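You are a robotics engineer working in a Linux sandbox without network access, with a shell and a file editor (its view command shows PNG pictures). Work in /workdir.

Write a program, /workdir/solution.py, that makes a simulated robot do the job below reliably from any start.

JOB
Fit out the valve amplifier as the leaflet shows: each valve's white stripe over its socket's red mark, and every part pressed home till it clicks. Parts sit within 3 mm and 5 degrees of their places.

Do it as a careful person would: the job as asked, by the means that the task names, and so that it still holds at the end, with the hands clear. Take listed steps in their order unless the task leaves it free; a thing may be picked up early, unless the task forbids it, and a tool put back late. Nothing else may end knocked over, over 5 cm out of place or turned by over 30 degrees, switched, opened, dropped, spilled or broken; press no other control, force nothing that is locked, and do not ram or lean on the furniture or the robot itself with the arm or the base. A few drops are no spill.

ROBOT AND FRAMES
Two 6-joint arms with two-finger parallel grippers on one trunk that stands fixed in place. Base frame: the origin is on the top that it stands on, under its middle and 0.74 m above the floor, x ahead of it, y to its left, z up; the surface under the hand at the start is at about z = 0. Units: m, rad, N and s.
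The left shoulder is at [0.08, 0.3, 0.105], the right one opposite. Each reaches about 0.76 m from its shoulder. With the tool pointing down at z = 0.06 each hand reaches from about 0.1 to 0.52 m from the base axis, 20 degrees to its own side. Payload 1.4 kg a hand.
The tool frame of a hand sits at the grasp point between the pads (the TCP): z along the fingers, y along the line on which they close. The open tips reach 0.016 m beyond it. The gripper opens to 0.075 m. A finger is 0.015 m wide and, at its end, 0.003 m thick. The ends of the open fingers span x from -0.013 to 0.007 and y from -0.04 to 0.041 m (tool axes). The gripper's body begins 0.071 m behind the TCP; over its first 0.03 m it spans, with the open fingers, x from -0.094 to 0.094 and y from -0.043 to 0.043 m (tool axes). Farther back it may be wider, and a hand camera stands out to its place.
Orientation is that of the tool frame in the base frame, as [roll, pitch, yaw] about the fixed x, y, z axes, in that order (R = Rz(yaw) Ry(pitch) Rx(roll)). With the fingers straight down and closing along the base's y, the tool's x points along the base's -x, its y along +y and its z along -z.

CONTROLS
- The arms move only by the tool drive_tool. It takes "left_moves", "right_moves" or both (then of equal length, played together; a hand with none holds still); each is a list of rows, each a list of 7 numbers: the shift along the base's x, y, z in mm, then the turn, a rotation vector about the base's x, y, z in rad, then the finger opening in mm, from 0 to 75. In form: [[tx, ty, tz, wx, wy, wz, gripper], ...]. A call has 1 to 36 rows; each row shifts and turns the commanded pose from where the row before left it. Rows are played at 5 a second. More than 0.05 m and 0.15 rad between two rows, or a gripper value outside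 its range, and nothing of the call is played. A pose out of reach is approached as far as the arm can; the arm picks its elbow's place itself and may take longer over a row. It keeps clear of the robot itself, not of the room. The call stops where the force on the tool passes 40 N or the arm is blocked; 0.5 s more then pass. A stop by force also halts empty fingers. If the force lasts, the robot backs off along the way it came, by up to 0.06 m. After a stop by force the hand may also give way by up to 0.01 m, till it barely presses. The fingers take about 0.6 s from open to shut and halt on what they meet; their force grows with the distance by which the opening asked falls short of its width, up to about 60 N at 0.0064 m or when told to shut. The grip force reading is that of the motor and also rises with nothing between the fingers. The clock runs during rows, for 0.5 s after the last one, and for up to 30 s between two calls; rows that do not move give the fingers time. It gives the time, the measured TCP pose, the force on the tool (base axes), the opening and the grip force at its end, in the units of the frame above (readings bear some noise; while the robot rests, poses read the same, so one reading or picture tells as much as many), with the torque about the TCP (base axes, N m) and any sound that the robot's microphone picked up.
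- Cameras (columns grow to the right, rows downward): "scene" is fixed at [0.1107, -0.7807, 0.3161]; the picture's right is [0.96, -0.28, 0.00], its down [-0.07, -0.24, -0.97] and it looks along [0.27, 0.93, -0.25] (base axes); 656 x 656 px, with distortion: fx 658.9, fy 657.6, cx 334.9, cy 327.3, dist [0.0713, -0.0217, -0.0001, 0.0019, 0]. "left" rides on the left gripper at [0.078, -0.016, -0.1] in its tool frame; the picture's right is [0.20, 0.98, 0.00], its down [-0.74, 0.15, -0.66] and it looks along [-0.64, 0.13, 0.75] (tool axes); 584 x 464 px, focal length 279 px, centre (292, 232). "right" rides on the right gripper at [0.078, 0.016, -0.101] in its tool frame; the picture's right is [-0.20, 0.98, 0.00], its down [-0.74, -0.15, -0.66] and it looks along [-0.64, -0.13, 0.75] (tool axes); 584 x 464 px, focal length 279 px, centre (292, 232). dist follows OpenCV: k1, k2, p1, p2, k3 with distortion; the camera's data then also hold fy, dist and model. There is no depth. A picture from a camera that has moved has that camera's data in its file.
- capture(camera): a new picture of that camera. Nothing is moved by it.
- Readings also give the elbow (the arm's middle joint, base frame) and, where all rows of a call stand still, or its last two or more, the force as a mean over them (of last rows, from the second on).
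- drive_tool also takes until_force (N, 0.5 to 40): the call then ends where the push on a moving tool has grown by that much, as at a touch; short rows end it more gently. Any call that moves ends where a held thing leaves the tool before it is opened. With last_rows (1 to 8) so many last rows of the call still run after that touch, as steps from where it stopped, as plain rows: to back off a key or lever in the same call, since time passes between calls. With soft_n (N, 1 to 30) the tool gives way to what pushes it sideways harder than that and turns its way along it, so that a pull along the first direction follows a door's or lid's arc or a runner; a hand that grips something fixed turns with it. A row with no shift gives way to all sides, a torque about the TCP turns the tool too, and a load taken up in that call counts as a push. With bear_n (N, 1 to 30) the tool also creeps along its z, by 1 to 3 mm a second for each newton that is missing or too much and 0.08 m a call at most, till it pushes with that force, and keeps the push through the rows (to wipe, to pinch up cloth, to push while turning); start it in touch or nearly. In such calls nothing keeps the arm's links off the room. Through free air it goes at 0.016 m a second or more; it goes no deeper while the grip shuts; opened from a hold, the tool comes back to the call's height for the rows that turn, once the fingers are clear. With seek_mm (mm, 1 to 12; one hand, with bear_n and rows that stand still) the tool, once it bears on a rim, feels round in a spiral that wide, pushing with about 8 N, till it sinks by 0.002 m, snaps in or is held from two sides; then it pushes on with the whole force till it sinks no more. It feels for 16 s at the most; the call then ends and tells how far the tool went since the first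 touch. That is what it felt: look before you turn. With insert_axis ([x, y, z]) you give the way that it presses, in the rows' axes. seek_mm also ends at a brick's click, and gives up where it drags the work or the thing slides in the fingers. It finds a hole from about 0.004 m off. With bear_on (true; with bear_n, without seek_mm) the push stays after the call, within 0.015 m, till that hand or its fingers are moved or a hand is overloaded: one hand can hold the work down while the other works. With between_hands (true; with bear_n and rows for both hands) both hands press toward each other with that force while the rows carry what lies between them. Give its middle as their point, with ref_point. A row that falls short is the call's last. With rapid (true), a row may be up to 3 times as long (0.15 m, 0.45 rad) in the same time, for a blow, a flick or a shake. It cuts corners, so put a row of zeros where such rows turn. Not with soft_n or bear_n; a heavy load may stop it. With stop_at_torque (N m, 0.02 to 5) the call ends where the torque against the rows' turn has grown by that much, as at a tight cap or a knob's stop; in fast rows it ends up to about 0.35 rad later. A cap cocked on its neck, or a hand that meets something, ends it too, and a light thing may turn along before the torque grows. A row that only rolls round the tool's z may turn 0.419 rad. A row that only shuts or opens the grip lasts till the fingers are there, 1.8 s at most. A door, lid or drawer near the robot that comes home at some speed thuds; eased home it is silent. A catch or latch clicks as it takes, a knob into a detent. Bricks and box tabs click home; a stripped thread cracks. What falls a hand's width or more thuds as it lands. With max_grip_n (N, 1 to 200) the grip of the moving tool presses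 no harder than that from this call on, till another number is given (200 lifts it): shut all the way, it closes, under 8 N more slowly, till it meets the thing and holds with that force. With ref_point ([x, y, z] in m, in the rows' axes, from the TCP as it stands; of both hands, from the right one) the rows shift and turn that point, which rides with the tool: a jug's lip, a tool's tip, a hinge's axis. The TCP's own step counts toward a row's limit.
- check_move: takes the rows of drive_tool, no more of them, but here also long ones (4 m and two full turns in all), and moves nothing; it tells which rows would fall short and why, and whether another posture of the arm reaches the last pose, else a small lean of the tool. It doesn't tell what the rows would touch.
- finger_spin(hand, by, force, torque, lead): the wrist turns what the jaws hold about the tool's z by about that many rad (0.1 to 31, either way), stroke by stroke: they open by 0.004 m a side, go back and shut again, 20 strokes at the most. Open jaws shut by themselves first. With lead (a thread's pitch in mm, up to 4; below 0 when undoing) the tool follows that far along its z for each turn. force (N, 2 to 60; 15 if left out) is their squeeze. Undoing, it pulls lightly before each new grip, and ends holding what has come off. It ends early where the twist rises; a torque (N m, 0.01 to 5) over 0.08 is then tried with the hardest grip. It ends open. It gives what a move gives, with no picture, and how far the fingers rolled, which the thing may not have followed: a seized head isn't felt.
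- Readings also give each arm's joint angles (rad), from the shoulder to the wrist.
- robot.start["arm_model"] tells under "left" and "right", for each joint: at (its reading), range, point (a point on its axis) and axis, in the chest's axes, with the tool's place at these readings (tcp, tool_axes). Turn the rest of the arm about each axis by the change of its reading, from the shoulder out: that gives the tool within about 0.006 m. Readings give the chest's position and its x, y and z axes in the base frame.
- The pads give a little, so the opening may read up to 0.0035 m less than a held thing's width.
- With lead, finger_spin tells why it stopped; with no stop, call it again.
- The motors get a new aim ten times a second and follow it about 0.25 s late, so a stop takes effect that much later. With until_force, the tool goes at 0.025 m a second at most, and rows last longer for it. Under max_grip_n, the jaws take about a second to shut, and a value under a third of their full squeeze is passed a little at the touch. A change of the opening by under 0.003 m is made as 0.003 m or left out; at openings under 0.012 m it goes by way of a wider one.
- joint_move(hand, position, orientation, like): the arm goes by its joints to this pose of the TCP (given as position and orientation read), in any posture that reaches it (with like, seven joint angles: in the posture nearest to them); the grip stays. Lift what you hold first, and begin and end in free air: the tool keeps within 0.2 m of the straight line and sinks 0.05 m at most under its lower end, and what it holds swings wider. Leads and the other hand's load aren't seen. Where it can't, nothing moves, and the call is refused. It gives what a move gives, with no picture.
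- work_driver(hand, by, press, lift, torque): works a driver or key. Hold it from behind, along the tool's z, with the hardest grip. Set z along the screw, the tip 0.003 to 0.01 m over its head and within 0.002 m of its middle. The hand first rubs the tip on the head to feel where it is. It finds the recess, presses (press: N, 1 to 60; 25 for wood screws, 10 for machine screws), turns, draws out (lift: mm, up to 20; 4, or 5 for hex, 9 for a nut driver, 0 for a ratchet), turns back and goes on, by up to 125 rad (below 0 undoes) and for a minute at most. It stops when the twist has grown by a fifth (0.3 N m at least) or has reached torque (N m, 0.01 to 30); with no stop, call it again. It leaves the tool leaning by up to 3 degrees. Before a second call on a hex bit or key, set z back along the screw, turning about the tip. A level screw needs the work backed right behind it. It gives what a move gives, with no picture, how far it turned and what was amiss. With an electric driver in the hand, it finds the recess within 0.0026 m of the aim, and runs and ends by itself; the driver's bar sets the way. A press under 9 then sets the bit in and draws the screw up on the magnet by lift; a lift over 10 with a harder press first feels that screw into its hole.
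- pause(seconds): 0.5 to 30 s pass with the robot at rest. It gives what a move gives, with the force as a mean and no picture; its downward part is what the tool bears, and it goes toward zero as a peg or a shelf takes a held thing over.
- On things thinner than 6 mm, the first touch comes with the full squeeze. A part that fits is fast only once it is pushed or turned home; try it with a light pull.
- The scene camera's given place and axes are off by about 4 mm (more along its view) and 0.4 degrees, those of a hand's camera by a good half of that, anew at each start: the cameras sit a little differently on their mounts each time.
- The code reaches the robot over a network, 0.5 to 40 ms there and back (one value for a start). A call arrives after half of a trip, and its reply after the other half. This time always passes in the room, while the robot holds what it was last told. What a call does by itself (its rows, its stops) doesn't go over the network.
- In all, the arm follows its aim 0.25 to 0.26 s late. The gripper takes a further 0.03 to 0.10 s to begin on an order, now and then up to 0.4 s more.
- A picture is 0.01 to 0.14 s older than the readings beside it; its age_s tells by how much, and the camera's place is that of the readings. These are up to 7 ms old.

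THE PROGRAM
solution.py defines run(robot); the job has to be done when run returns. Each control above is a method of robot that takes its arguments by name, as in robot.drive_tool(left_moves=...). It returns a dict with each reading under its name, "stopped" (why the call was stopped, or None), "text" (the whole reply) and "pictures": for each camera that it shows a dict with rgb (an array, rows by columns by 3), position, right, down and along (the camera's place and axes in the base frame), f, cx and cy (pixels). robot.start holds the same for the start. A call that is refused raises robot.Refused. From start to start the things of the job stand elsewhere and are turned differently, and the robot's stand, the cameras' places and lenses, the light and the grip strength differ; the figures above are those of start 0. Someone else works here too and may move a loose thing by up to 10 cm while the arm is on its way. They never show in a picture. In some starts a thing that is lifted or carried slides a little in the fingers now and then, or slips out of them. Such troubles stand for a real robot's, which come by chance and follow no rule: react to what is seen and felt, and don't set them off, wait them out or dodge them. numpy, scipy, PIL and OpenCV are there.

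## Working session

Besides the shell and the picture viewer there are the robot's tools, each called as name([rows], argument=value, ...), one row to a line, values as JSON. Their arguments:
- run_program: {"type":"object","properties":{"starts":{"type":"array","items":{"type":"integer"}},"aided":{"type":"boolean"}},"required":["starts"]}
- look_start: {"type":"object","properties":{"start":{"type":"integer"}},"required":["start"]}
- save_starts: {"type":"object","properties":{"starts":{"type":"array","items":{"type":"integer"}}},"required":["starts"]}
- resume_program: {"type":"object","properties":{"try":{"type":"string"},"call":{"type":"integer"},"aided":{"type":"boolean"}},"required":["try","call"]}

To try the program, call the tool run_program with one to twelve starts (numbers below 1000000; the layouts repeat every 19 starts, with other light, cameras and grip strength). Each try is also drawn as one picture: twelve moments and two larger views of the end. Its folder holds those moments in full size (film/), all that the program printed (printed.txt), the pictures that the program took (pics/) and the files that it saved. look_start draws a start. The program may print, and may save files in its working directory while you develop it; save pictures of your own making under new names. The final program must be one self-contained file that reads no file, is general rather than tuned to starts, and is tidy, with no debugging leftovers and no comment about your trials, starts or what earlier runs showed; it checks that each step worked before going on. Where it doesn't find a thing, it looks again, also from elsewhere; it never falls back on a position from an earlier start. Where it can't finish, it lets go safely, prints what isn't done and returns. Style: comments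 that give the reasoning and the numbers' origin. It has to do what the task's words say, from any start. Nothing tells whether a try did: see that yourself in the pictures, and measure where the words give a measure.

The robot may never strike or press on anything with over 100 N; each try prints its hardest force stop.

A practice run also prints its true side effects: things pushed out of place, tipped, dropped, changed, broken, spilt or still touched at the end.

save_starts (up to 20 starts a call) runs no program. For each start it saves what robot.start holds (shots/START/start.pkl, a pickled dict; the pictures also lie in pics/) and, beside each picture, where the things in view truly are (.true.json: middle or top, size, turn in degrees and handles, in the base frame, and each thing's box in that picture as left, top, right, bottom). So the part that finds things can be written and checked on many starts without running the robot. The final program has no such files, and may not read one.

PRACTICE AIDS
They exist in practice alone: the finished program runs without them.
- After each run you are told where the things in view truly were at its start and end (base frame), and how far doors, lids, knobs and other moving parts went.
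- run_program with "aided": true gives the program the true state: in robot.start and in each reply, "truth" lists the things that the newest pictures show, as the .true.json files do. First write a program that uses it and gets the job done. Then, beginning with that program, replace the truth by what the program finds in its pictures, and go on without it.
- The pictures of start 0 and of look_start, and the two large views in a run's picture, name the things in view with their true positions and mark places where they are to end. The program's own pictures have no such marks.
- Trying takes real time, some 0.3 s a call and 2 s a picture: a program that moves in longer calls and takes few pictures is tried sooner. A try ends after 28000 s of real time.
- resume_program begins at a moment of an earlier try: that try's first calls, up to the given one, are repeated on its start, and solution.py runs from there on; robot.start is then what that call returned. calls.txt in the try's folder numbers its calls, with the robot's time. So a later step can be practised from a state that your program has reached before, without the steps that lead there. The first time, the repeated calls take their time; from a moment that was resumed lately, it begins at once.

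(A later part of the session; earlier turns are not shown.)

```bash
cd /workdir && cat src/f_chain.py src/g_arm.py src/h_cell.py
```

```text
# ---------------------------------------------------------------- an arm's joints

class Chain:
    """Kinematics from the robot's arm model. All methods take stacks of joint angles or poses."""

    def __init__(self, start, side):
        model = start["arm_model"][side]
        chest = pose(start["chest position"], np.array(start["chest axes"]).T)
        self.real = [i for i, axis in enumerate(model["axis"]) if any(axis)]
        self.rest, self.range = (np.array(model[key])[self.real] for key in ("at", "range"))
        self.points = apply(chest, np.array(model["point"])[self.real])
        self.axes = unit(np.array(model["axis"])[self.real] @ chest[:3, :3].T)
        self.rest_tool = chest @ pose(model["tcp"], Rotation.from_matrix(np.array(model["tool_axes"]).T).as_matrix())
        self.cross = np.cross(np.eye(3), self.axes[:, None])

    def links(self, joints):
        """How each link has moved since the rest posture."""
        angle = (joints - self.rest)[..., None, None]
        out = np.zeros(joints.shape + (4, 4))
        out[..., :3, :3] = np.eye(3) + np.sin(angle) * self.cross + (1 - np.cos(angle)) * (self.cross @ self.cross)
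        out[..., :3, 3] = self.points - (out[..., :3, :3] @ self.points[..., None])[..., 0]
        out[..., 3, 3] = 1
        for i in range(1, 6):
            out[..., i, :, :] = out[..., i - 1, :, :] @ out[..., i, :, :]
        return out

    def tool(self, joints):
        return self.links(joints)[..., 5, :, :] @ self.rest_tool

    def pivots(self, links):
        return (links[..., :3, :3] @ self.points[..., None])[..., 0] + links[..., :3, 3]

    def slopes(self, links):
        """For each joint, how the TCP shifts and turns with it."""
        axes = (links[..., :3, :3] @ self.axes[..., None])[..., 0]
        tcp = (links[..., 5:, :, :] @ self.rest_tool)[..., :3, 3]
        return np.concatenate([np.cross(axes, tcp - self.pivots(links)), axes], -1)

    def slack(self, joints):
        """The least angle that is left to a joint's end."""
        return np.minimum(joints - self.range[:, 0], self.range[:, 1] - joints).min(-1)

    def solve(self, goals, seeds=None):
        """Joint angles for the tool poses, and whether each was met. The elbow stays up."""
        goals = np.reshape(goals, (-1, 4, 4))
        joints = np.tile(self.rest, (len(goals), 1))
        if seeds is None:
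            out = goals[:, :2, 3] - self.points[0, :2]
            rest = self.rest_tool[:2, 3] - self.points[0, :2]
            joints[:, 0] += self.axes[0, 2] * wrap(np.arctan2(out[:, 1], out[:, 0]) - math.atan2(rest[1], rest[0]))
        else:
            joints[:] = seeds
        busy = np.arange(len(goals))
        for _ in range(25):
            links = self.links(joints[busy])
            tool = links[:, 5] @ self.rest_tool
            # A turn counts as the way that it makes at a lever of 0.2 m.
            miss = np.c_[goals[busy, :3, 3] - tool[:, :3, 3],
                         0.2 * turn_vector(goals[busy, :3, :3] @ tool[:, :3, :3].transpose(0, 2, 1))]
            slopes = self.slopes(links) * [1, 1, 1, 0.2, 0.2, 0.2]
            step = np.linalg.solve(slopes @ slopes.transpose(0, 2, 1) + 1e-5 * np.eye(6), slopes @ miss[..., None])[..., 0]
            step /= np.maximum(1, np.abs(step).max(1) / 0.5)[:, None]
            joints[busy] = np.clip(joints[busy] + step, self.range[:, 0] - 0.2, self.range[:, 1] + 0.2)
            busy = busy[length(miss) > 0.02 * MM]
            if not len(busy):
                break
        met = np.ones(len(goals), bool)
        met[busy] = False
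        return joints, met


def tool_turn(heading, tilt):
    """The tool's axes when it leans by tilt from straight down toward heading, jaws level.

    With a tilt above zero the hand's camera is on the low side.
    """
    angles = np.stack(np.broadcast_arrays(-np.asarray(tilt), heading), -1)
    return Rotation.from_euler("yz", angles).as_matrix() @ np.diag([-1.0, 1.0, -1.0])


def poses(positions, turns):
    positions = np.asarray(positions)
    out = np.zeros(np.broadcast_shapes(positions.shape[:-1], turns.shape[:-2]) + (4, 4))
    out[..., :3, :3], out[..., :3, 3], out[..., 3, 3] = turns, positions, 1
    return out


# ---------------------------------------------------------------- an arm

class Trouble(Exception):
    """A step did not work out; the text says what was seen or felt."""


# How far the arm's foot, the joints' readings and the camera's mount are off at the outset, and
# what is left over when these are known. That rest changes with the posture.
FOOT_SHIFT, FOOT_TURN = np.array([7.0, 7.0, 2.5]), np.array([0.5, 0.8, 0.4])
OFFSET_SPREAD = np.diag((np.array([0.6, 0.6, 1.0, 2.0, 1.7, 3.2]) * DEG) ** 2)
LENS_SPREAD = spread_of(2.2, 0.3)
WOBBLE_SPREAD = spread_of(0.8, 0.22)
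# Half the backlash of each joint. Those that gravity loads always rest on one side of theirs.
BACKLASH = np.array([0.16, 0.02, 0.04, 0.02, 0.05, 0.12]) * DEG
WIDE_OPEN = 75 * MM


# N m a radian that a joint pushes with when it trails its aim, from pushes against a fixed thing.
STIFFNESS = np.array([80.0, 80.0, 80.0, 10.5, 10.5, 10.5])


class Arm:
    """Joint angles are true ones, as far as they are known, except read and aim: the motors' own."""

    def __init__(self, cell, side):
        self.cell, self.side, self.sign = cell, side, 1 if side == "left" else -1
        self.chain = Chain(cell.state, side)
        self.base = self.chain.points[0] * [1, 1, 0]
        self.take_readings()
        self.blank = Picture(cell.state["pictures"][side])
        mount = inverse(self.chain.tool(self.read)) @ self.blank.read
        mask_own_hand(self.blank, mount, 0.0)
        self.foot = cell.belief.add(np.eye(4), spread_of(FOOT_SHIFT, FOOT_TURN, self.base))
        self.offsets = cell.belief.add(np.zeros(6), OFFSET_SPREAD)
        self.backlash = cell.belief.add(np.zeros(6), np.diag(BACKLASH ** 2))
        self.wobble = cell.belief.add(np.eye(4), WOBBLE_SPREAD)
        self.lens = cell.belief.add(mount, LENS_SPREAD)
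        self.palm = palm_balls(mount[:3, 3])
        self.aim, self.lag = self.read, np.zeros(6)
        self.order, self.load = WIDE_OPEN, None
        # High up on its own side, out of the other's way.
        self.parking = pose(self.base + [0.2, 0.1 * self.sign, 0.27], tool_turn(25 * DEG * self.sign, 30 * DEG))
        self.parked = self.solve(self.parking)[0]

    def reading(self, name):
        return np.array(self.cell.state[f"{self.side}_{name}"])

    def take_readings(self):
        """The tool's pose is given more finely than the joints, so these are worked out from it."""
        tool = pose(self.reading("position"), Rotation.from_euler("xyz", self.reading("orientation")).as_matrix())
        self.read = self.chain.solve(tool, self.reading("joint angles")[self.chain.real])[0][0]

    def opening(self):
        return float(self.reading("gripper_width"))

    def joints(self):
        return self.read + self.offsets.value + self.backlash.value

    def tool(self, joints):
        return self.foot.value @ self.chain.tool(joints) @ self.wobble.value

    def place(self):
        return self.tool(self.joints())

    def camera(self):
        return self.place() @ self.lens.value

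    def unknowns(self):
        return [self.foot, self.offsets, self.backlash, self.wobble]

    def solve(self, goals, seeds=None):
        """Joint angles for true tool poses, and the angle left to a joint's end (-1: not met)."""
        joints, met = self.chain.solve(inverse(self.foot.value) @ goals @ inverse(self.wobble.value), seeds)
        return joints, np.where(met, self.chain.slack(joints - self.offsets.value), -1.0)

    def balls(self, joints, opening):
        """Centres and radii of balls that fill the arm: fingers first, then palm, then links."""
        links = self.foot.value @ self.chain.links(joints)
        tool = links[..., 5, :, :] @ self.chain.rest_tool
        hand = np.vstack([finger_balls(opening), self.palm])
        centres = [hand[:, :3] @ np.swapaxes(tool[..., :3, :3], -1, -2) + tool[..., None, :3, 3]]
        at = self.chain.pivots(links)
        axis = links[..., 4, :3, :3] @ self.chain.axes[4]
        # The wrist's two motors, the forearm, and the outer part of the upper arm.
        wrist = [at[..., 4, :] + 0.035 * axis, at[..., 4, :], (at[..., 3, :] + at[..., 4, :]) / 2]
        bones = [at[..., a, :] + share * (at[..., b, :] - at[..., a, :])
                 for a, b in ((3, 2), (2, 1)) for share in np.linspace(0, 0.85, 6)]
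        centres.append(np.stack(wrist + bones, -2))
        return np.concatenate(centres, -2), np.r_[hand[:, 3], np.full(len(wrist), 0.036), np.full(len(bones), 0.045)]

    def shape(self):
        return Balls(*self.balls(self.joints(), self.opening()))

    def play(self, aims, rest=1, **options):
        """Aims the motors at these postures, one to a row. Returns why the arm stopped, if it did."""
        before = self.read
        tools = self.chain.tool(np.array([self.aim, *aims]))
        rows = [np.r_[(b[:3, 3] - a[:3, 3]) / MM, turn_vector(b[:3, :3] @ a[:3, :3].T)] for a, b in zip(tools, tools[1:])]
        rows = [[float(x) for x in (*row, self.order / MM)] for row in rows + [np.zeros(6)] * rest]
        for first in range(0, len(rows), 36):
            moves = {f"{self.side}_moves": rows[first:first + 36]}
            state = self.cell.take(self.cell.robot.drive_tool(**moves, **options))
            stop = state["stopped"] or next((key for key in state if "out of reach" in key), None)
            if stop:
                break
        self.aim = self.read if stop else np.array([self.aim, *aims])[-1]
        self.forget(self.read - before)
        return stop

    def forget(self, move):
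        """What the pictures told of the passing errors holds the less, the more the joints move."""
        keep = 0.97 * math.exp(-length(move))
        self.cell.belief.fade(self.wobble, keep, WOBBLE_SPREAD)
        self.wobble.value = nudge(keep * step_between(np.eye(4), self.wobble.value))
        self.cell.belief.fade(self.backlash, 0.8 * np.exp(-np.abs(move) / BACKLASH), np.diag(BACKLASH ** 2) / 2)
        self.backlash.value = np.clip(self.backlash.value - move, -BACKLASH, BACKLASH)

    def aims_for(self, goals):
        return self.solve(np.asarray(goals), self.joints())[0] - self.offsets.value + self.lag

    def note_lag(self, share):
        """Friction leaves the joints a little off by chance; a load keeps them off. Averaging tells which."""
        self.lag = self.lag + share * (self.aim - self.read - self.lag)

    def follow(self, corners, pace=35 * MM):
        """Goes by the joints through these postures, slowly at the two ends."""
        corners = np.array([self.aim, *(np.array(corners) - self.offsets.value + self.lag)])
        path = np.vstack([np.linspace(a, b, 2 + int(np.abs(b - a).max() / 0.02)) for a, b in zip(corners, corners[1:])])
        tools = self.chain.tool(path)
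        turns = length(turn_vector(tools[1:, :3, :3] @ tools[:-1, :3, :3].transpose(0, 2, 1)))
        way = np.r_[0, np.cumsum(np.maximum(length(np.diff(tools[:, :3, 3], axis=0)), 0.3 * turns) + 1e-9)]
        speeds = np.r_[0.4, 0.8, np.ones(int(way[-1] / pace)), 0.8, 0.4]
        marks = way[-1] * np.cumsum(speeds) / speeds.sum()
        stop = self.play(np.array([np.interp(marks, way, angles) for angles in path.T]).T)
        if not stop:
            self.note_lag(0.3)
        return stop

    def go(self, goal, pace=12 * MM):
        """Goes straight to a true pose of the tool."""
        here = self.place()
        step = step_between(here, goal)
        count = max(1, math.ceil(max(length(step[:3]), 0.3 * length(step[3:])) / pace))
        stop = self.play(self.aims_for([here @ nudge(step * (i + 1) / count) for i in range(count)]))
        if not stop:
            self.note_lag(0.3)
        return stop

    def settle(self, goal, point, within):
        """Goes to a pose till a point of the tool's frame is within that distance of it sideways.

        Each move ends about 0.7 mm off by chance, so a few tries do more than fine corrections.
        """
        for _ in range(5):
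            stop = self.go(goal)
            miss = apply(self.place(), point) - apply(goal, point)
            if stop or (length(miss[:2]) < within and abs(miss[2]) < 2 * within):
                break
        return stop

    def lead(self, joints, force):
        """How far the aims have to lead for the TCP to push straight down with this force.

        The wrist is far softer than the shoulder. A push that is simply aimed lower tips the hand
        and shoves it outward.
        """
        return -force * self.chain.slopes(self.chain.links(joints))[..., 2] / STIFFNESS

    def fingers(self, opening, **options):
        self.order = opening
        return self.play([], rest=2, **options)


# ---------------------------------------------------------------- the work cell

def fit_noise(place):
    """The error that all edges of one fit have in common, from what the outlines leave out.

    An outline that is a little too wide or too narrow shifts the thing along the line of sight.
    """
    sight = np.r_[inverse(place)[:3, 3], 0, 0, 0]
    return spread_of(np.array([0.2, 0.2, 0.3]), 0.15) + 0.004 ** 2 * np.outer(sight, sight)


class Cell:
    def __init__(self, robot):
        self.robot, self.state = robot, robot.start
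        self.belief, self.things = Belief(), []
        self.arms = [Arm(self, "left"), Arm(self, "right")]

    def take(self, state):
        self.state = state
        for arm in self.arms:
            arm.take_readings()
        return state

    def other(self, arm):
        return self.arms[1 - self.arms.index(arm)]

    def add(self, kind, place, spread):
        self.things.append(Thing(self.belief, kind, place, spread))
        return self.things[-1]

    def look(self, arm):
        picture = Picture(self.robot.capture(camera=arm.side)["pictures"][arm.side])
        picture.arm = arm
        mask_own_hand(picture, arm.lens.value, arm.opening())
        return picture

    def find_fingers(self, arm):
        """Measures the camera's place on the hand from the open fingers in its picture."""
        picture = Picture(self.robot.capture(camera=arm.side)["pictures"][arm.side])

        def table(eye):
            out = Outline(eye)
            OpenFingers().draw(out)
            return out.table()

        def seen():
            return inverse(arm.lens.value)
        fit = search_outline(picture, table, seen(), self.belief.spread_in(seen, [arm.lens]))
        if fit.share > 0.6:
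            self.belief.learn(seen, [arm.lens], fit, spread_of(0.4, 0.5))

    def outline(self, kind, place, arm, besides=None):
        """Gives the table of a kind's edges that the other things and the other arm leave in view."""
        screens = [screen for thing in self.things if thing is not besides for screen in thing.screens()]
        screens = kind.cores + [screen.moved(inverse(place)) for screen in screens + [self.other(arm).shape()]]

        def table(eye):
            out = Outline(eye)
            kind.draw(out)
            return out.table(screens)
        return table

    def measure(self, picture, thing, least=0.45):
        """Fits a thing near where it is expected, and learns from it if enough of it shows."""
        arm = picture.arm
        unknowns = list(dict.fromkeys(arm.unknowns() + [arm.lens] + thing.unknowns()))

        def seen():
            return inverse(arm.camera()) @ thing.place()
        spread = 2 * self.belief.spread_in(seen, unknowns) + spread_of(1.0, 0.5)
        fit = search_outline(picture, self.outline(thing.kind, thing.place(), arm, thing), seen(), spread)
        fit.surprise = step_between(seen(), fit.place)
        fit.good = fit.share >= least and fit.found >= 25
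        if fit.good:
            self.belief.learn(seen, unknowns, fit, fit_noise(fit.place))
        return fit

    def observe(self, arm, things):
        picture = self.look(arm)
        return {thing: self.measure(picture, thing) for thing in things}
```

```bash
cd /workdir && cat src/i_plan.py src/j_grasp.py src/j_views.py src/k_task.py
```

```text
# ---------------------------------------------------------------- free ways

def solid_balls(solid):
    """Balls that stand for a carried cylinder: along its axis, and small ones round its two rims."""
    radius, small = solid.half[0], 3 * MM
    ring = (radius - small) * np.array([[math.cos(a), math.sin(a)] for a in np.arange(8) * 45 * DEG])
    rows = [[x, y, z, small] for x, y in ring for z in (small, solid.height - small)]
    rows += [[0, 0, z, radius] for z in np.arange(radius, solid.height - radius, radius / 2)]
    rows = np.array(rows)
    return np.c_[apply(solid.place, rows[:, :3]), rows[:, 3]]


class Room:
    """What an arm has to keep clear of, as things stand now."""

    # Clutter that is not part of the job goes unseen. Away from the places where it works, the
    # hand therefore keeps above the height of the job's own things.
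    CLUTTER = 0.15

    def __init__(self, cell, arm, opening=None, besides=(), work=(), carrying=True, postures=None):
        self.arm, self.opening = arm, arm.opening() if opening is None else opening
        self.solids = [solid for thing in cell.things if thing is not arm.load and thing not in besides
                       for solid in thing.solids()]
        self.work = np.reshape(work, (-1, 3))
        other = cell.other(arm)
        centres, radii = other.balls(np.array([other.joints()] if postures is None else postures), other.opening())
        big = radii > 10 * MM
        self.neighbour = centres[:, big].reshape(-1, 3), np.tile(radii[big], len(centres))
        self.load = np.zeros((0, 4))
        if arm.load and carrying:
            self.load = np.vstack([solid_balls(solid.moved(arm.load.own.value)) for solid in arm.load.kind.solids])

    def gap(self, joints):
        """The least clearance in each posture."""
        centres, radii = self.arm.balls(joints, self.opening)
        tool = self.arm.tool(joints)
        load = self.load[:, :3] @ np.swapaxes(tool[:, :3, :3], 1, 2) + tool[:, None, :3, 3]
        centres, radii = np.concatenate([load, centres], 1), np.r_[self.load[:, 3], radii]
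        # The fingertips have to come close to the table for a knob, so it counts as 8 mm lower.
        gaps = centres[..., 2] + 8 * MM * (radii < 5 * MM)
        if len(self.work):
            away = length(centres[..., None, :2] - self.work[:, :2]).min(-1)
            gaps[:, :-6] -= np.clip(away[:, :-6] - 0.15, 0, self.CLUTTER)
        for solid in self.solids:
            reach = solid.place[2, 3] + solid.height + 0.09
            low = centres[..., 2] < reach
            gaps[low] = np.minimum(gaps[low], solid.distance(centres[low]))
        big = radii > 10 * MM
        apart = length(centres[:, big, None] - self.neighbour[0]) - radii[big, None] - self.neighbour[1]
        # The robot itself refuses to bring its arms nearer than about this.
        return np.minimum((gaps - radii).min(1), apart.min((1, 2)) - 0.04)

    def free(self, a, b, margin):
        path = np.linspace(a, b, 2 + int(np.abs(b - a).max() / 0.04))
        return bool(self.gap(path).min() >= margin)

    def route(self, start, goal, margin):
        """Postures that lead from start to goal with the margin kept, or None.

        The straight way by the joints is tried first, then ways by one or two high postures.
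        """
        margin = min(margin, self.gap(np.array([start, goal])).min() - 1 * MM)
        if self.free(start, goal, margin):
            return [goal]
        random = np.random.default_rng(0)
        middles = start + random.uniform(0, 1, (400, 1)) * (goal - start)
        middles += random.normal(size=(400, 6)) * [0.3, 0.4, 0.4, 0.4, 0.25, 0.3] * random.uniform(0.2, 1.5, (400, 1))
        middles = middles[self.arm.chain.slack(middles - self.arm.offsets.value) > 0.08]
        middles = middles[self.gap(middles) > margin + 10 * MM]
        middles = middles[np.argsort(length(middles - start) + length(middles - goal))]
        firsts, lasts = [], []
        for middle in middles[:80]:
            first, last = self.free(start, middle, margin), self.free(middle, goal, margin)
            if first and last:
                return [middle, goal]
            firsts += [middle] * first
            lasts += [middle] * last
        for first in firsts[:8]:
            for last in lasts[:8]:
                if self.free(first, last, margin):
                    return [first, last, goal]
        return None


# ---------------------------------------------------------------- how to hold a part

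class Step:
    """One part of the leaflet: its seat on the amplifier and how it gets there (millimetres).

    grip is the TCP's height on the part; mouth is how far above its seat the part meets its
    guide, and clear how far above its seat it is free of everything.
    """

    def __init__(self, name, kind, seat, grip, mouth, clear, tilt):
        self.name, self.kind, self.seat = name, kind, upright(*np.array(seat) * MM)
        self.grip, self.mouth, self.clear, self.tilt = grip * MM, mouth * MM, clear * MM, tilt * DEG
        self.keyed = isinstance(kind, Valve)
        self.opening = min(WIDE_OPEN, (2 * kind.widest + 22) * MM)
        self.release = (2 * kind.widest + 9) * MM


def leaflet():
    amp = AMPLIFIER
    y, top, deck = amp.SOCKET_Y, amp.SOCKET_TOP, amp.DECK
    return [Step("first large valve", LARGE_VALVE, (-68, y, top), 60, 14, 14, 30),
            Step("second large valve", LARGE_VALVE, (68, y, top), 60, 14, 14, 30),
            Step("small valve", SMALL_VALVE, (0, y, top), 47, 14, 14, 30),
            Step("shield can", CAN, (0, y, deck), 72, 16, 80, 30),
            Step("first guard", GUARD, (-68, y, deck), 109, 16, 109, 35),
            Step("second guard", GUARD, (68, y, deck), 109, 16, 109, 35),
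            Step("balance knob", BRASS_KNOB, (-amp.SHAFT_X, amp.SHAFT_Y, deck + 3), 19, 12, 12, 20),
            Step("volume knob", SILVER_KNOB, (amp.SHAFT_X, amp.SHAFT_Y, deck + 3), 19, 12, 12, 20)]


# The grasps that are weighed: every tilt with every heading, the latter counted from a yaw.
TILTS, HEADINGS = np.meshgrid(np.arange(-20, 81, 5) * DEG, np.arange(0, 360, 10) * DEG, indexing="ij")
# The hardest push that is planned for: push fits need up to 30 N, and the robot stops at 40 N.
FIRM = 33.0


def grasp_costs(cell, arm, foot, grip, rise, opening, besides, push=0.0):
    """How awkward it is to hold a thing that stands at foot, and to rise from there, by grasp.

    Infinite where a joint would come to its end or the hand would touch something.
    """
    turns = tool_turn(HEADINGS.ravel() + yaw_of(foot), TILTS.ravel())
    costs = np.zeros(len(turns))
    room = Room(cell, arm, opening, besides, carrying=False, postures=cell.other(arm).parked)
    for lift in (0, rise, rise / 2):
        left = np.flatnonzero(np.isfinite(costs))
        joints, slack = arm.solve(poses(foot[:3, 3] + (grip + lift) * UP, turns[left]))
        if push and not lift:
            slack = np.minimum(slack, 0.05 + arm.chain.slack(joints - arm.offsets.value + arm.lead(joints, push)))
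        gap = np.zeros(len(left))
        gap[slack > 0.06] = room.gap(joints[slack > 0.06])
        cost = np.clip(1 - slack / 0.3, 0, 1) ** 2 + 3 * np.clip(1 - gap / (18 * MM), 0, 1) ** 2
        costs[left] = np.where(gap > 2 * MM, np.maximum(costs[left], cost), np.inf)
    return costs.reshape(TILTS.shape)


class Grasp:
    """The best way for an arm to take a thing to its seat.

    A valve has to be turned by just so much on the way. Where the arm can't do that, twist is
    the angle by which the valve is first to be turned on its stand, from twist_heading on.
    """

    def __init__(self, cell, arm, thing, step):
        self.arm, self.twist = arm, 0.0
        foot, seat = thing.place(), cell.amplifier.place() @ step.seat
        above = (thing.kind.height + 30) * MM - step.grip
        picks = grasp_costs(cell, arm, foot, step.grip, above, step.opening, [thing])
        seats = grasp_costs(cell, arm, seat, step.grip, step.clear + 20 * MM, step.release, [thing], FIRM)
        seats = seats + ((TILTS - step.tilt) / (45 * DEG)) ** 2
        count = HEADINGS.shape[1]
        if step.keyed:
            # The camera is on the side that the hand comes from, and should have the stripe in view.
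            seats = seats + 0.3 * (np.sin(HEADINGS) < 0.5)
            costs, twist = picks + seats, 0
            for stroke in range(1 - count // 2, count // 2 + 1):
                sweep = np.max([np.roll(picks, -k * np.sign(stroke), 1) for k in range(abs(stroke) + 1)], 0)
                sweep = sweep + ((TILTS - step.tilt) / (45 * DEG)) ** 2
                after = np.roll(picks, -stroke, 1) + seats + 1.5 + 0.5 * sweep.min()
                if after.min() < costs.min():
                    costs, twist, best = after, stroke, np.unravel_index(np.argmin(sweep), sweep.shape)
            if twist:
                self.twist = twist * 2 * math.pi / count
                self.twist_tilt, self.twist_heading = TILTS[best], HEADINGS[best] + yaw_of(foot)
            best = np.unravel_index(np.argmin(costs), costs.shape)
            self.heading, self.seat_heading = HEADINGS[best] + yaw_of(foot) + self.twist, HEADINGS[best]
        else:
            costs = picks + seats.min(1, keepdims=True)
            best = np.unravel_index(np.argmin(costs), costs.shape)
            self.heading, self.seat_heading = HEADINGS[best] + yaw_of(foot), HEADINGS[0, np.argmin(seats[best[0]])]
        self.cost, self.tilt = costs[best], TILTS[best]


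# ---------------------------------------------------------------- where to look from

def bearing(arm, point):
    return math.atan2(point[1] - arm.base[1], point[0] - arm.base[0])


def view_poses(arm, target, distances):
    """Tool poses from which the target shows in the part of the picture that the hand leaves free."""
    heading, tilt, distance, aside = (grid.ravel() for grid in np.meshgrid(
        bearing(arm, target) + np.arange(-90, 91, 15) * DEG, np.arange(-10, 45, 13) * DEG, distances, [-0.45, 0, 0.45]))
    sight = unit(np.c_[aside, np.full(len(aside), -0.35), np.ones(len(aside))])
    turns = tool_turn(heading, tilt)
    return poses(target - (turns @ apply(arm.lens.value, distance[:, None] * sight)[..., None])[..., 0], turns)


def in_view(arm, tool, outline, place):
    """The rows of a thing's outline that the arm's camera would show with the tool at that pose."""
    seen = inverse(tool @ arm.lens.value) @ place
    table = outline(inverse(seen)[:3, 3])
    return table[arm.blank.shows(arm.blank.pixels(apply(seen, table[:, :3])))]


def side_view(cell, arm, thing, place, postures):
    """The pose from which an arm best watches the other, in these postures, bring a thing to place.

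    Good is a near view of much of the thing's foot and of the amplifier, across the line of sight
    of the camera on the working hand. None, if there is no room for the arm.
    """
    worker, amplifier, target = cell.other(arm), cell.amplifier, place[:3, 3]
    tools = view_poses(arm, target, [0.19, 0.24, 0.30])
    joints, slack = arm.solve(tools)
    free = np.flatnonzero(slack > 0.1)
    free = free[Room(cell, arm, 0.0, work=[target], postures=postures).gap(joints[free]) > 25 * MM]
    hand = Balls(*worker.balls(postures[-1], worker.opening())).moved(inverse(place))
    outlines = cell.outline(thing.kind, place, arm, thing), cell.outline(AMPLIFIER, amplifier.place(), arm, amplifier)
    first_eye = apply(inverse(place), (worker.tool(postures[-1]) @ worker.lens.value)[:3, 3])

    def worth(tool):
        eye = apply(inverse(place), (tool @ arm.lens.value)[:3, 3])
        rows = in_view(arm, tool, outlines[0], place)
        rows = rows[~hand.hides(eye, rows[:, :3])]
        foot = rows[:, 9] @ np.exp(-rows[:, 2] / (40 * MM)) + 0.1
        ground = in_view(arm, tool, outlines[1], amplifier.place())[:, 9].sum() + 0.1
        across = 1.3 - (unit(eye[:2]) @ unit(first_eye[:2])) ** 2
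        stripe = isinstance(thing.kind, Valve) and unit(eye[:2])[1] < -0.5
        return across * (1 + stripe) / (1 / foot + 3 / ground) / length(eye)
    return max(tools[np.random.default_rng(0).permutation(free)[:70]], key=worth, default=None)


# ---------------------------------------------------------------- taking and seating a part

GRIP_FORCE = 45.0


def heading_of(tool):
    return math.atan2(-tool[0, 1], tool[1, 1])


def raised(place, by):
    return pose(by * UP) @ place


def travel(cell, arm, goal, margin=15 * MM):
    joints, slack = arm.solve(goal)
    room = Room(cell, arm, work=[arm.place()[:3, 3], goal[:3, 3]])
    route = room.route(arm.joints(), joints[0], margin) if slack[0] > 0 else None
    if route is None:
        raise Trouble(f"the {arm.side} arm has no free way")
    stop = arm.follow(route)
    if stop:
        raise Trouble(stop)


def park(cell, arm):
    if length(arm.place()[:3, 3] - arm.parking[:3, 3]) > 30 * MM:
        travel(cell, arm, arm.parking)


def in_hand_spread(thing, shift, turn):
    """Deviations in tool axes, about the TCP."""
    tool = inverse(thing.own.value)
    return spread_of(np.array(shift), np.array(turn), tool[:3, 3], tool[:3, :3])


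def take(cell, arm, thing, step, heading, tilt):
    def hold(lift):
        return pose(thing.place()[:3, 3] + (step.grip + lift) * UP, tool_turn(heading, tilt))
    above = (thing.kind.height + 30) * MM - step.grip
    arm.order = step.opening
    travel(cell, arm, hold(above))
    if not cell.measure(cell.look(arm), thing).good:
        raise Trouble(f"the {step.name} is not where it was")
    arm.go(hold(above - 10 * MM))
    arm.go(hold(8 * MM))
    cell.measure(cell.look(arm), thing)
    arm.settle(hold(0), np.zeros(3), 1.2 * MM)
    own = inverse(arm.place()) @ thing.place()
    arm.fingers(0, max_grip_n=GRIP_FORCE)
    # The pads centre the part between them.
    own[1, 3] -= apply(own, step.grip * UP)[1]
    thing.bearer, thing.own.value, arm.load = arm, own, thing
    cell.belief.reset(thing.own, own, in_hand_spread(thing, (1.5, 0.6, 1.5), (2.5, 2.5, 1.0)))
    arm.go(raised(arm.place(), 30 * MM))
    cell.measure(cell.look(arm), thing)


class Seating:
    """Brings the part in an arm's hand home, watched by both hands' cameras."""

    def __init__(self, cell, arm, step, heading):
        self.cell, self.arm, self.step, self.heading = cell, arm, step, heading
        self.thing, self.eyes = arm.load, [arm]

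    def place(self, height, shift=(0, 0)):
        """The part's pose at a height above its seat."""
        yaw = 0.0 if self.step.keyed else self.heading - heading_of(inverse(self.thing.own.value))
        return self.cell.amplifier.place() @ self.step.seat @ upright(*shift, height, yaw)

    def goal(self, height, shift=(0, 0)):
        return self.place(height, shift) @ inverse(self.thing.own.value)

    def offset(self):
        """Where the part's foot is, from its seat."""
        return (inverse(self.cell.amplifier.place() @ self.step.seat) @ self.thing.place())[:3, 3]

    def look(self, play):
        cell = self.cell
        cell.belief.loosen(self.thing.own, play ** 2 * in_hand_spread(self.thing, (1, 0.2, 1), (1, 2, 1)))
        fitted = [thing for thing in cell.things if thing.bearer is cell.amplifier]
        for arm in self.eyes:
            cell.observe(arm, [cell.amplifier] + fitted + [self.thing])

    def call_helper(self):
        helper, step = self.cell.other(self.arm), self.step
        heights = step.clear + 30 * MM, 0.0, step.mouth + 4 * MM
        postures = self.arm.solve(np.array([self.goal(height) for height in heights]), self.arm.joints())[0]
        view = side_view(self.cell, helper, self.thing, self.place(heights[-1]), postures)
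        if view is not None:
            helper.order = 0.0
            travel(self.cell, helper, view)
            self.eyes.append(helper)

    def push(self, start, force, rows):
        """Pushes straight down with this force, below the motors' tool pose start."""
        arm = self.arm
        sunk = arm.chain.tool(arm.read)[2, 3] - start[2, 3]
        joints = arm.chain.solve(raised(start, sunk), arm.read)[0][0]
        return arm.play(np.linspace(arm.aim, joints + arm.lag + arm.lead(joints, force), rows + 1)[1:], rest=2)

    def ease_off(self, start):
        self.push(start, 0.0, 7)
        self.arm.play(np.linspace(self.arm.aim, self.arm.read, 3)[1:])

    def enter(self):
        """Sets the part down on its mouth, again and again, till it sinks in.

        Dragging it about would only bend the soft wrist. Each landing is a little off by chance,
        and what the landings have in common is trimmed away.
        """
        arm, mouth, trim = self.arm, self.step.mouth, np.zeros(2)
        for attempt in range(20):
            if attempt % 4 == 0:
                arm.go(self.goal(mouth + 5 * MM, trim), pace=6 * MM)
                self.look(0.4)
            spot = 0.8 * MM * (attempt > 5) * np.array([math.cos(2.4 * attempt), math.sin(2.4 * attempt)])
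            aims = arm.aims_for([self.goal(mouth + z * MM, spot + trim) for z in (5, 5, 3.5, 2, 0.5, -1)])
            aims = np.vstack([np.linspace(arm.aim, aims[0], 4)[1:-1], aims, aims[-1] + arm.lead(arm.read, 1.0)])
            arm.play(aims)
            landing, start = self.offset(), arm.chain.tool(arm.read)
            self.push(start, 7.0, 4)
            depth = mouth - self.offset()[2]
            say('   peck',attempt,'spot',spot*1e3,'trim',trim*1e3,'landed',(landing-mouth*UP)*1e3,'depth %.1f'%(depth*1e3))
            if depth > 1.8 * MM:
                return start
            trim -= 0.5 * (landing[:2] - spot)
        raise Trouble(f"the {self.step.name} does not find its way in")

    def press(self, start):
        """Pushes harder step by step till the part clicks, then eases off."""
        for force in np.arange(12.0, FIRM, 4):
            if self.cell.state.get("heard"):
                break
            if self.push(start, force, 3):
                break
        clicked = bool(self.cell.state.get("heard"))
        self.ease_off(start)
        return clicked

    def run(self):
        cell, arm, thing, step = self.cell, self.arm, self.thing, self.step
        travel(cell, arm, self.goal(step.clear + 20 * MM))
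        self.call_helper()
        self.look(1.0)
        arm.settle(self.goal(step.clear + 8 * MM), thing.own.value[:3, 3], 1.2 * MM)
        clicked = self.press(self.enter())
        self.look(0.5)
        arm.fingers(step.release)
        yaw = yaw_of(inverse(cell.amplifier.place()) @ thing.place())
        arm.load, thing.bearer = None, cell.amplifier
        cell.belief.reset(thing.own, step.seat @ upright(0, 0, 0, yaw), spread_of(0.3, np.array([0.4, 0.4, 2])))
        arm.go(raised(arm.place(), (thing.kind.height + 30) * MM - step.grip))
        return clicked
```

```bash
cd /workdir && cat exp/dev.py exp/e3.py exp/sim.py exp/t2.py exp/lib.py exp/show.sh exp/mont.py exp/build.py; ls runs
```

```text
import pickle, time as _time
np.set_printoptions(precision=1,suppress=True,linewidth=200)
_LOG=open('log.txt','w')
def say(*a): print(*a,file=_LOG,flush=True)
def overlay(picture,items,S=2,gamma=0.7):
    im=cv2.resize(((picture.rgb[...,::-1]/255)**gamma*255).astype(np.uint8),None,fx=S,fy=S,interpolation=cv2.INTER_CUBIC)
    for table,place in items:
        s=EdgeSearch(picture,table,place,3)
        if not len(s.points): continue
        gap,tr=s.pull(s.shift(place),0.8)
        for p,t in zip(s.pixels,tr):
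            cv2.circle(im,tuple(np.rint(((p+0.5)*S-0.5)*8).astype(int)),8,(0,255,0) if t>0.6 else (0,0,255),-1,cv2.LINE_AA,3)
    return np.ascontiguousarray(im[::-1,::-1])
U6=np.array([1e3]*3+[57.3]*3)
class Spy:
    def __init__(s,robot): s.r=robot; s.start=robot.start; s.n=0; s.loud=True; s.truth=robot.start.get('truth'); s.pics=[]; s.calls=[]; s.last=robot.start
    def __getattr__(s,name):
        def call(**k):
            r=getattr(s.r,name)(**k); s.n+=1
            if r.get('truth'): s.truth=r['truth']
            s.calls.append((name,k,r))
            if name=='capture': s.pics.append((s.n,k['camera'],r,s.last))
            else:
                s.last=r
                h='left' if 'left_moves' in k or k.get('hand')=='left' else 'right'
                extra={a:b for a,b in r.items() if not a.startswith(('left_','right_','chest')) and 'joints allow' not in a and a not in('text','time','truth','pictures','stops so far') and b}
                (s.loud or extra) and say('  #%d'%s.n,h[0],len(k.get(h+'_moves',[])),np.array(r[h+'_position'])*1e3,'F',np.array(r.get(h+'_mean force',r[h+'_wrist_force'])),'w%.1f'%(r[h+'_gripper_width']*1e3),extra or '')
            return r
        return call
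    def save(s): pickle.dump(s.pics,open('log.pkl','wb')); pickle.dump([(n,k,r) for n,k,r in s.calls if n!='capture'],open('moves.pkl','wb'))
NAMES={'amplifier':'valve amplifier','large valve':'large valve','small valve':'small valve','guard':'valve guard','shield can':'shield can','brass knob':'balance knob','silver knob':'volume knob'}
def true_place(t,kind):
    z=t['foot_top_z'][0]+(0.014 if isinstance(kind,Valve) else 0)
    return upright(*t['centre'][:2],z,t['yaw']*DEG)
def truth_of(cell,thing):
    c=[t for t in cell.robot.truth or [] if t['name']==NAMES.get(thing.kind.name)]
    if not c: return None
    t=min(c,key=lambda t: length(np.array(t['centre'][:2])-thing.place()[:2,3]))
    return t
def fmt(P): return '%s y%.1f l%.1f'%(P[:3,3]*1e3,yaw_of(P)/DEG,lean_of(P)/DEG)
def from_truth(cell):
    out={}
    for kind in (AMPLIFIER,LARGE_VALVE,SMALL_VALVE,GUARD,CAN,BRASS_KNOB,SILVER_KNOB):
        out[kind]=[cell.add(kind,true_place(t,kind),spread_of(np.array([0.4,0.4,0.4]),np.array([0.2,0.2,1 if kind is not GUARD else 3]))) for t in sorted(cell.robot.truth,key=lambda t:t['centre'][0]) if t['name']==NAMES[kind.name]]
    return out

_measure=Cell.measure
def _m(cell,p,t,*a,**k):
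    f=_measure(cell,p,t,*a,**k); tr=truth_of(cell,t) if t.kind.name in NAMES else None
    rel=''
    if isinstance(t.bearer,Arm) and getattr(cell,'step',None) is not None: rel='rel '+fmt(inverse(cell.amplifier.place()@cell.step.seat)@t.place())
    if f.found>0: say('  see #%d'%cell.robot.n,p.arm.side[0],t.kind.name[:9],'%.2f %.0f'%(f.share,f.found),'' if f.good else 'BAD','sur',f.surprise*U6,fmt(t.place()),rel,('| T %s %s %s'%(np.rint(np.array(tr['centre'][:2]+tr['foot_top_z'])*1e3),tr['yaw'],tr['tilt'])) if tr and t.kind is not AMPLIFIER else '')
    p.items=getattr(p,'items',[])+[(cell.outline(t.kind,t.place(),p.arm,t)(inverse(f.place)[:3,3]),f.place)]
    if getattr(cell,'shown',None) is not None and cell.shown[1] is not p: flush(cell)
    cell.shown=(cell.robot.n,p)
    return f
Cell.measure=_m
def flush(cell):
    n,p=cell.shown; cv2.imwrite('ov_%03d.jpg'%n,overlay(p,p.items))
def rise(cell):
    for arm in cell.arms:
        p=arm.place(); az=math.atan2(p[1,3]-arm.base[1],p[0,3]-arm.base[0])
        arm.go(pose(p[:3,3]*[1,1,0]+[0,0,0.24],tool_turn(az,32*DEG)),pace=0.025)
def view_of(cell,arm,target,dist,heading,tilt,up=0.4):
    R=tool_turn(heading,tilt); m=arm.lens.value
    d=unit(R@m[:3,:3]@[0,-up,1])
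    return pose(np.array(target)-d*dist-R@m[:3,3],R)
def run(robot):
    robot=Spy(robot); cell=Cell(robot); L,R=cell.arms
    try:
        T=from_truth(cell); amp=cell.amplifier=T[AMPLIFIER][0]
        for v in T[LARGE_VALVE]+T[SMALL_VALVE]: cell.add(STAND,upright(*v.place()[:2,3],0.004),spread_of(0.4,0.2))
        rise(cell)
        for arm in (R,L): park(cell,arm); cell.find_fingers(arm)
        c=amp.place()[:3,3]+[0,0,0.06]
        for arm in (R,L):
            b=bearing(arm,c)
            for dh,tilt,dist in ((0,25,0.28),(30,30,0.26)):
                travel(cell,arm,view_of(cell,arm,c,dist,b+dh*DEG,tilt*DEG)); cell.measure(cell.look(arm),amp)
            park(cell,arm)
        for step in leaflet():
            thing=T[step.kind].pop(0); cell.step=step
            g=min([Grasp(cell,arm,thing,step) for arm in cell.arms],key=lambda g:g.cost)
            say('=====',step.name,g.arm.side,'cost %.1f tilt %.0f heading %.0f seat %.0f'%(g.cost,g.tilt/DEG,g.heading/DEG,g.seat_heading/DEG))
            park(cell,cell.other(g.arm))
            take(cell,g.arm,thing,step,g.heading,g.tilt)
            say('clicked',Seating(cell,g.arm,step,g.seat_heading).run())
        for arm in cell.arms: park(cell,arm)
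    finally:
        robot.save(); flush(cell)
from lib import *
from t2 import truth
exec(open('/workdir/exp/dev.py').read().replace("open('log.txt','w')","sys.stdout").split('def overlay')[0]); 
_d=open('/workdir/exp/dev.py').read(); exec(_d[_d.index('U6='):])
class Fake:
    def __init__(s,n):
        s.start=pickle.load(open(f'/workdir/shots/{n}/start.pkl','rb')); s.truth=truth(n)
def make(n):
    cell=Cell(Fake(n)); T=from_truth(cell); cell.amplifier=T[AMPLIFIER][0]
    for arm in cell.arms: arm.read=arm.solve(pose([0.26,0.40*arm.sign,0.27],tool_turn(25*DEG*arm.sign,30*DEG)))[0][0]
    return cell,T
if __name__=='__main__':
  import time
  for n in range(19):
    cell,T=make(n); out=[]; t=time.time()
    for step in leaflet():
        if not T[step.kind]: out.append('?'); continue
        thing=T[step.kind].pop(0)
        gs=[Grasp(cell,arm,thing,step) for arm in cell.arms]; g=min(gs,key=lambda g:g.cost)
        out.append('%s%.1f t%d%s'%(g.arm.side[0],g.cost,round(g.tilt/DEG),' tw%d'%round(g.twist/DEG) if g.twist else ''))
        thing.bearer=cell.amplifier; thing.own.value=step.seat
    print(n,'%4d'%(yaw_of(cell.amplifier.place())/DEG),' | '.join(out),'%.0fs'%(time.time()-t),flush=True)
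from lib import *
import json,time
def truth(n):
    T={}
    for f in glob.glob(f'/workdir/shots/{n}/pics/*.true.json'):
        for t in json.load(open(f))['things']:
            if 'size' in t: T[(t['name'],tuple(t['centre']))]=t
    return list(T.values())
if __name__=='__main__':
  for n in range(19):
    st=pickle.load(open(f'shots/{n}/start.pkl','rb')); T=truth(n)
    amp=[t for t in T if t['name']=='valve amplifier'][0]; A=upright(*amp['centre'][:2],0,amp['yaw']*DEG)
    ch=Chain(st,'right')
    az,th=[a.ravel() for a in np.meshgrid(np.arange(-90,150,5)*DEG,np.arange(0,91,5)*DEG)]
    out=[]
    for x in (-68,68):
        p=apply(A,[x*MM,-0.004,0]); ok=np.ones(len(az),bool)
        for z in (0.155,0.28):
            q,met=ch.solve(poses(p+[0,0,z],tool_turn(az,th))); ok&=met&(ch.slack(q)>0.06)
        out.append('r=%.2f th %s az %s'%(length(p[:2]-[0.06,-0.3]),np.rint(np.array([th[ok].min(),th[ok].max()])/DEG) if ok.any() else None,np.rint(np.array([az[ok].min(),az[ok].max()])/DEG) if ok.any() else None))
    k=[t['centre'] for t in T if t['name']=='volume knob']
    print(n,amp['centre'][:2],amp['yaw'],out,k,[t['centre'][:2] for t in T if t['name']=='guard tray'],[t['centre'][:2] for t in T if t['name']=='washing basket'])
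import glob,sys,pickle
sys.path.insert(0,'/workdir/exp')
from mont import mont
for _f in sorted(glob.glob('/workdir/src/[a-z]_*.py')):
    exec(compile(open(_f).read(),_f,'exec'))
np.set_printoptions(precision=3,suppress=True,linewidth=200)
def overlay(picture,items,S=2,crop=None,flip=False,gamma=0.7):
    im=cv2.resize(((picture.rgb[...,::-1]/255)**gamma*255).astype(np.uint8),None,fx=S,fy=S,interpolation=cv2.INTER_CUBIC)
    allp=[]
    for table,place in items:
        s=EdgeSearch(picture,table,place,3)
        if not len(s.points): continue
        gap,tr=s.pull(s.shift(place),0.8)
        for p,t in zip(s.pixels,tr):
            cv2.circle(im,tuple(np.rint(((p+0.5)*S-0.5)*8).astype(int)),8,(0,255,0) if t>0.6 else (0,0,255),-1,cv2.LINE_AA,3)
        allp.append(s.pixels)
    if crop is True and allp:
        p=np.vstack(allp); lo=np.maximum(p.min(0)-12,0); hi=p.max(0)+12; crop=(*lo,*hi)
    if crop not in (None,True):
        x0,y0,x1,y1=[int(c*S) for c in crop]; im=im[y0:y1,x0:x1]
    return np.ascontiguousarray(im[::-1,::-1]) if flip else im
def read_tool(last,h): return pose(last[h+'_position'],Rotation.from_euler('xyz',last[h+'_orientation']).as_matrix())
def load(run,tags=None):
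    out=[]
    for tag,c,r,last in pickle.load(open(glob.glob(f'/workdir/runs/{run}*/log.pkl')[0],'rb')):
        if tags and tag not in tags: continue
        p=Picture(r['pictures'][c]); p.truth=r.get('truth'); p.last=last; p.tag=tag; p.cam=c
        if c!='scene':
            p.tool=read_tool(last,c); p.mount=inverse(p.tool)@p.read; mask_own_hand(p,p.mount,last[c+'_gripper_width'])
        out.append(p)
    return out
#!/bin/bash
# brief view of a run's log
sed 's/sur \[[^]]*\]//' /workdir/runs/$1*/log.txt | grep -v "amplifier" | grep "${2:-rel\|peck\|===\|click\|heard\|stopped\|BAD}" | cut -c1-${3:-170}
import sys,cv2,numpy as np,glob
def mont(files,out,cols=3,scale=1.0):
    ims=[cv2.imread(f) if isinstance(f,str) else f for f in files]
    h=max(i.shape[0] for i in ims); w=max(i.shape[1] for i in ims)
    ims2=[]
    for f,i in zip(files,ims):
        c=np.zeros((h,w,3),np.uint8); c[:i.shape[0],:i.shape[1]]=i
        if isinstance(f,str): cv2.putText(c,f.split('/')[-1][:-4],(4,h-6),0,0.5,(0,255,255),1)
        ims2.append(c)
    while len(ims2)%cols: ims2.append(np.zeros((h,w,3),np.uint8))
    m=np.vstack([np.hstack(ims2[i:i+cols]) for i in range(0,len(ims2),cols)])
    if scale!=1: m=cv2.resize(m,None,fx=scale,fy=scale,interpolation=cv2.INTER_AREA if scale<1 else cv2.INTER_CUBIC)
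    cv2.imwrite(out,m)
if __name__=='__main__':
    mont(sys.argv[3:],'tmp/a.png',int(sys.argv[1]),float(sys.argv[2]))
import glob,sys
src=''.join(open(f).read() for f in sorted(glob.glob('/workdir/src/[a-z]_*.py')))
for f in sys.argv[1:]: src+='\n\n'+open(f).read()
open('/workdir/solution.py','w').write(src)
compile(src,'solution.py','exec')
002_start4
003_start7
004_start6
005_start9
006_start0
007_start0
007_start11
007_start5
007_start9
008_start7
009_start7
010_start0
010_start9
011_start10
012_start10
012_start14
012_start3
013_start10
014_start10
015_start10
016_start10
```

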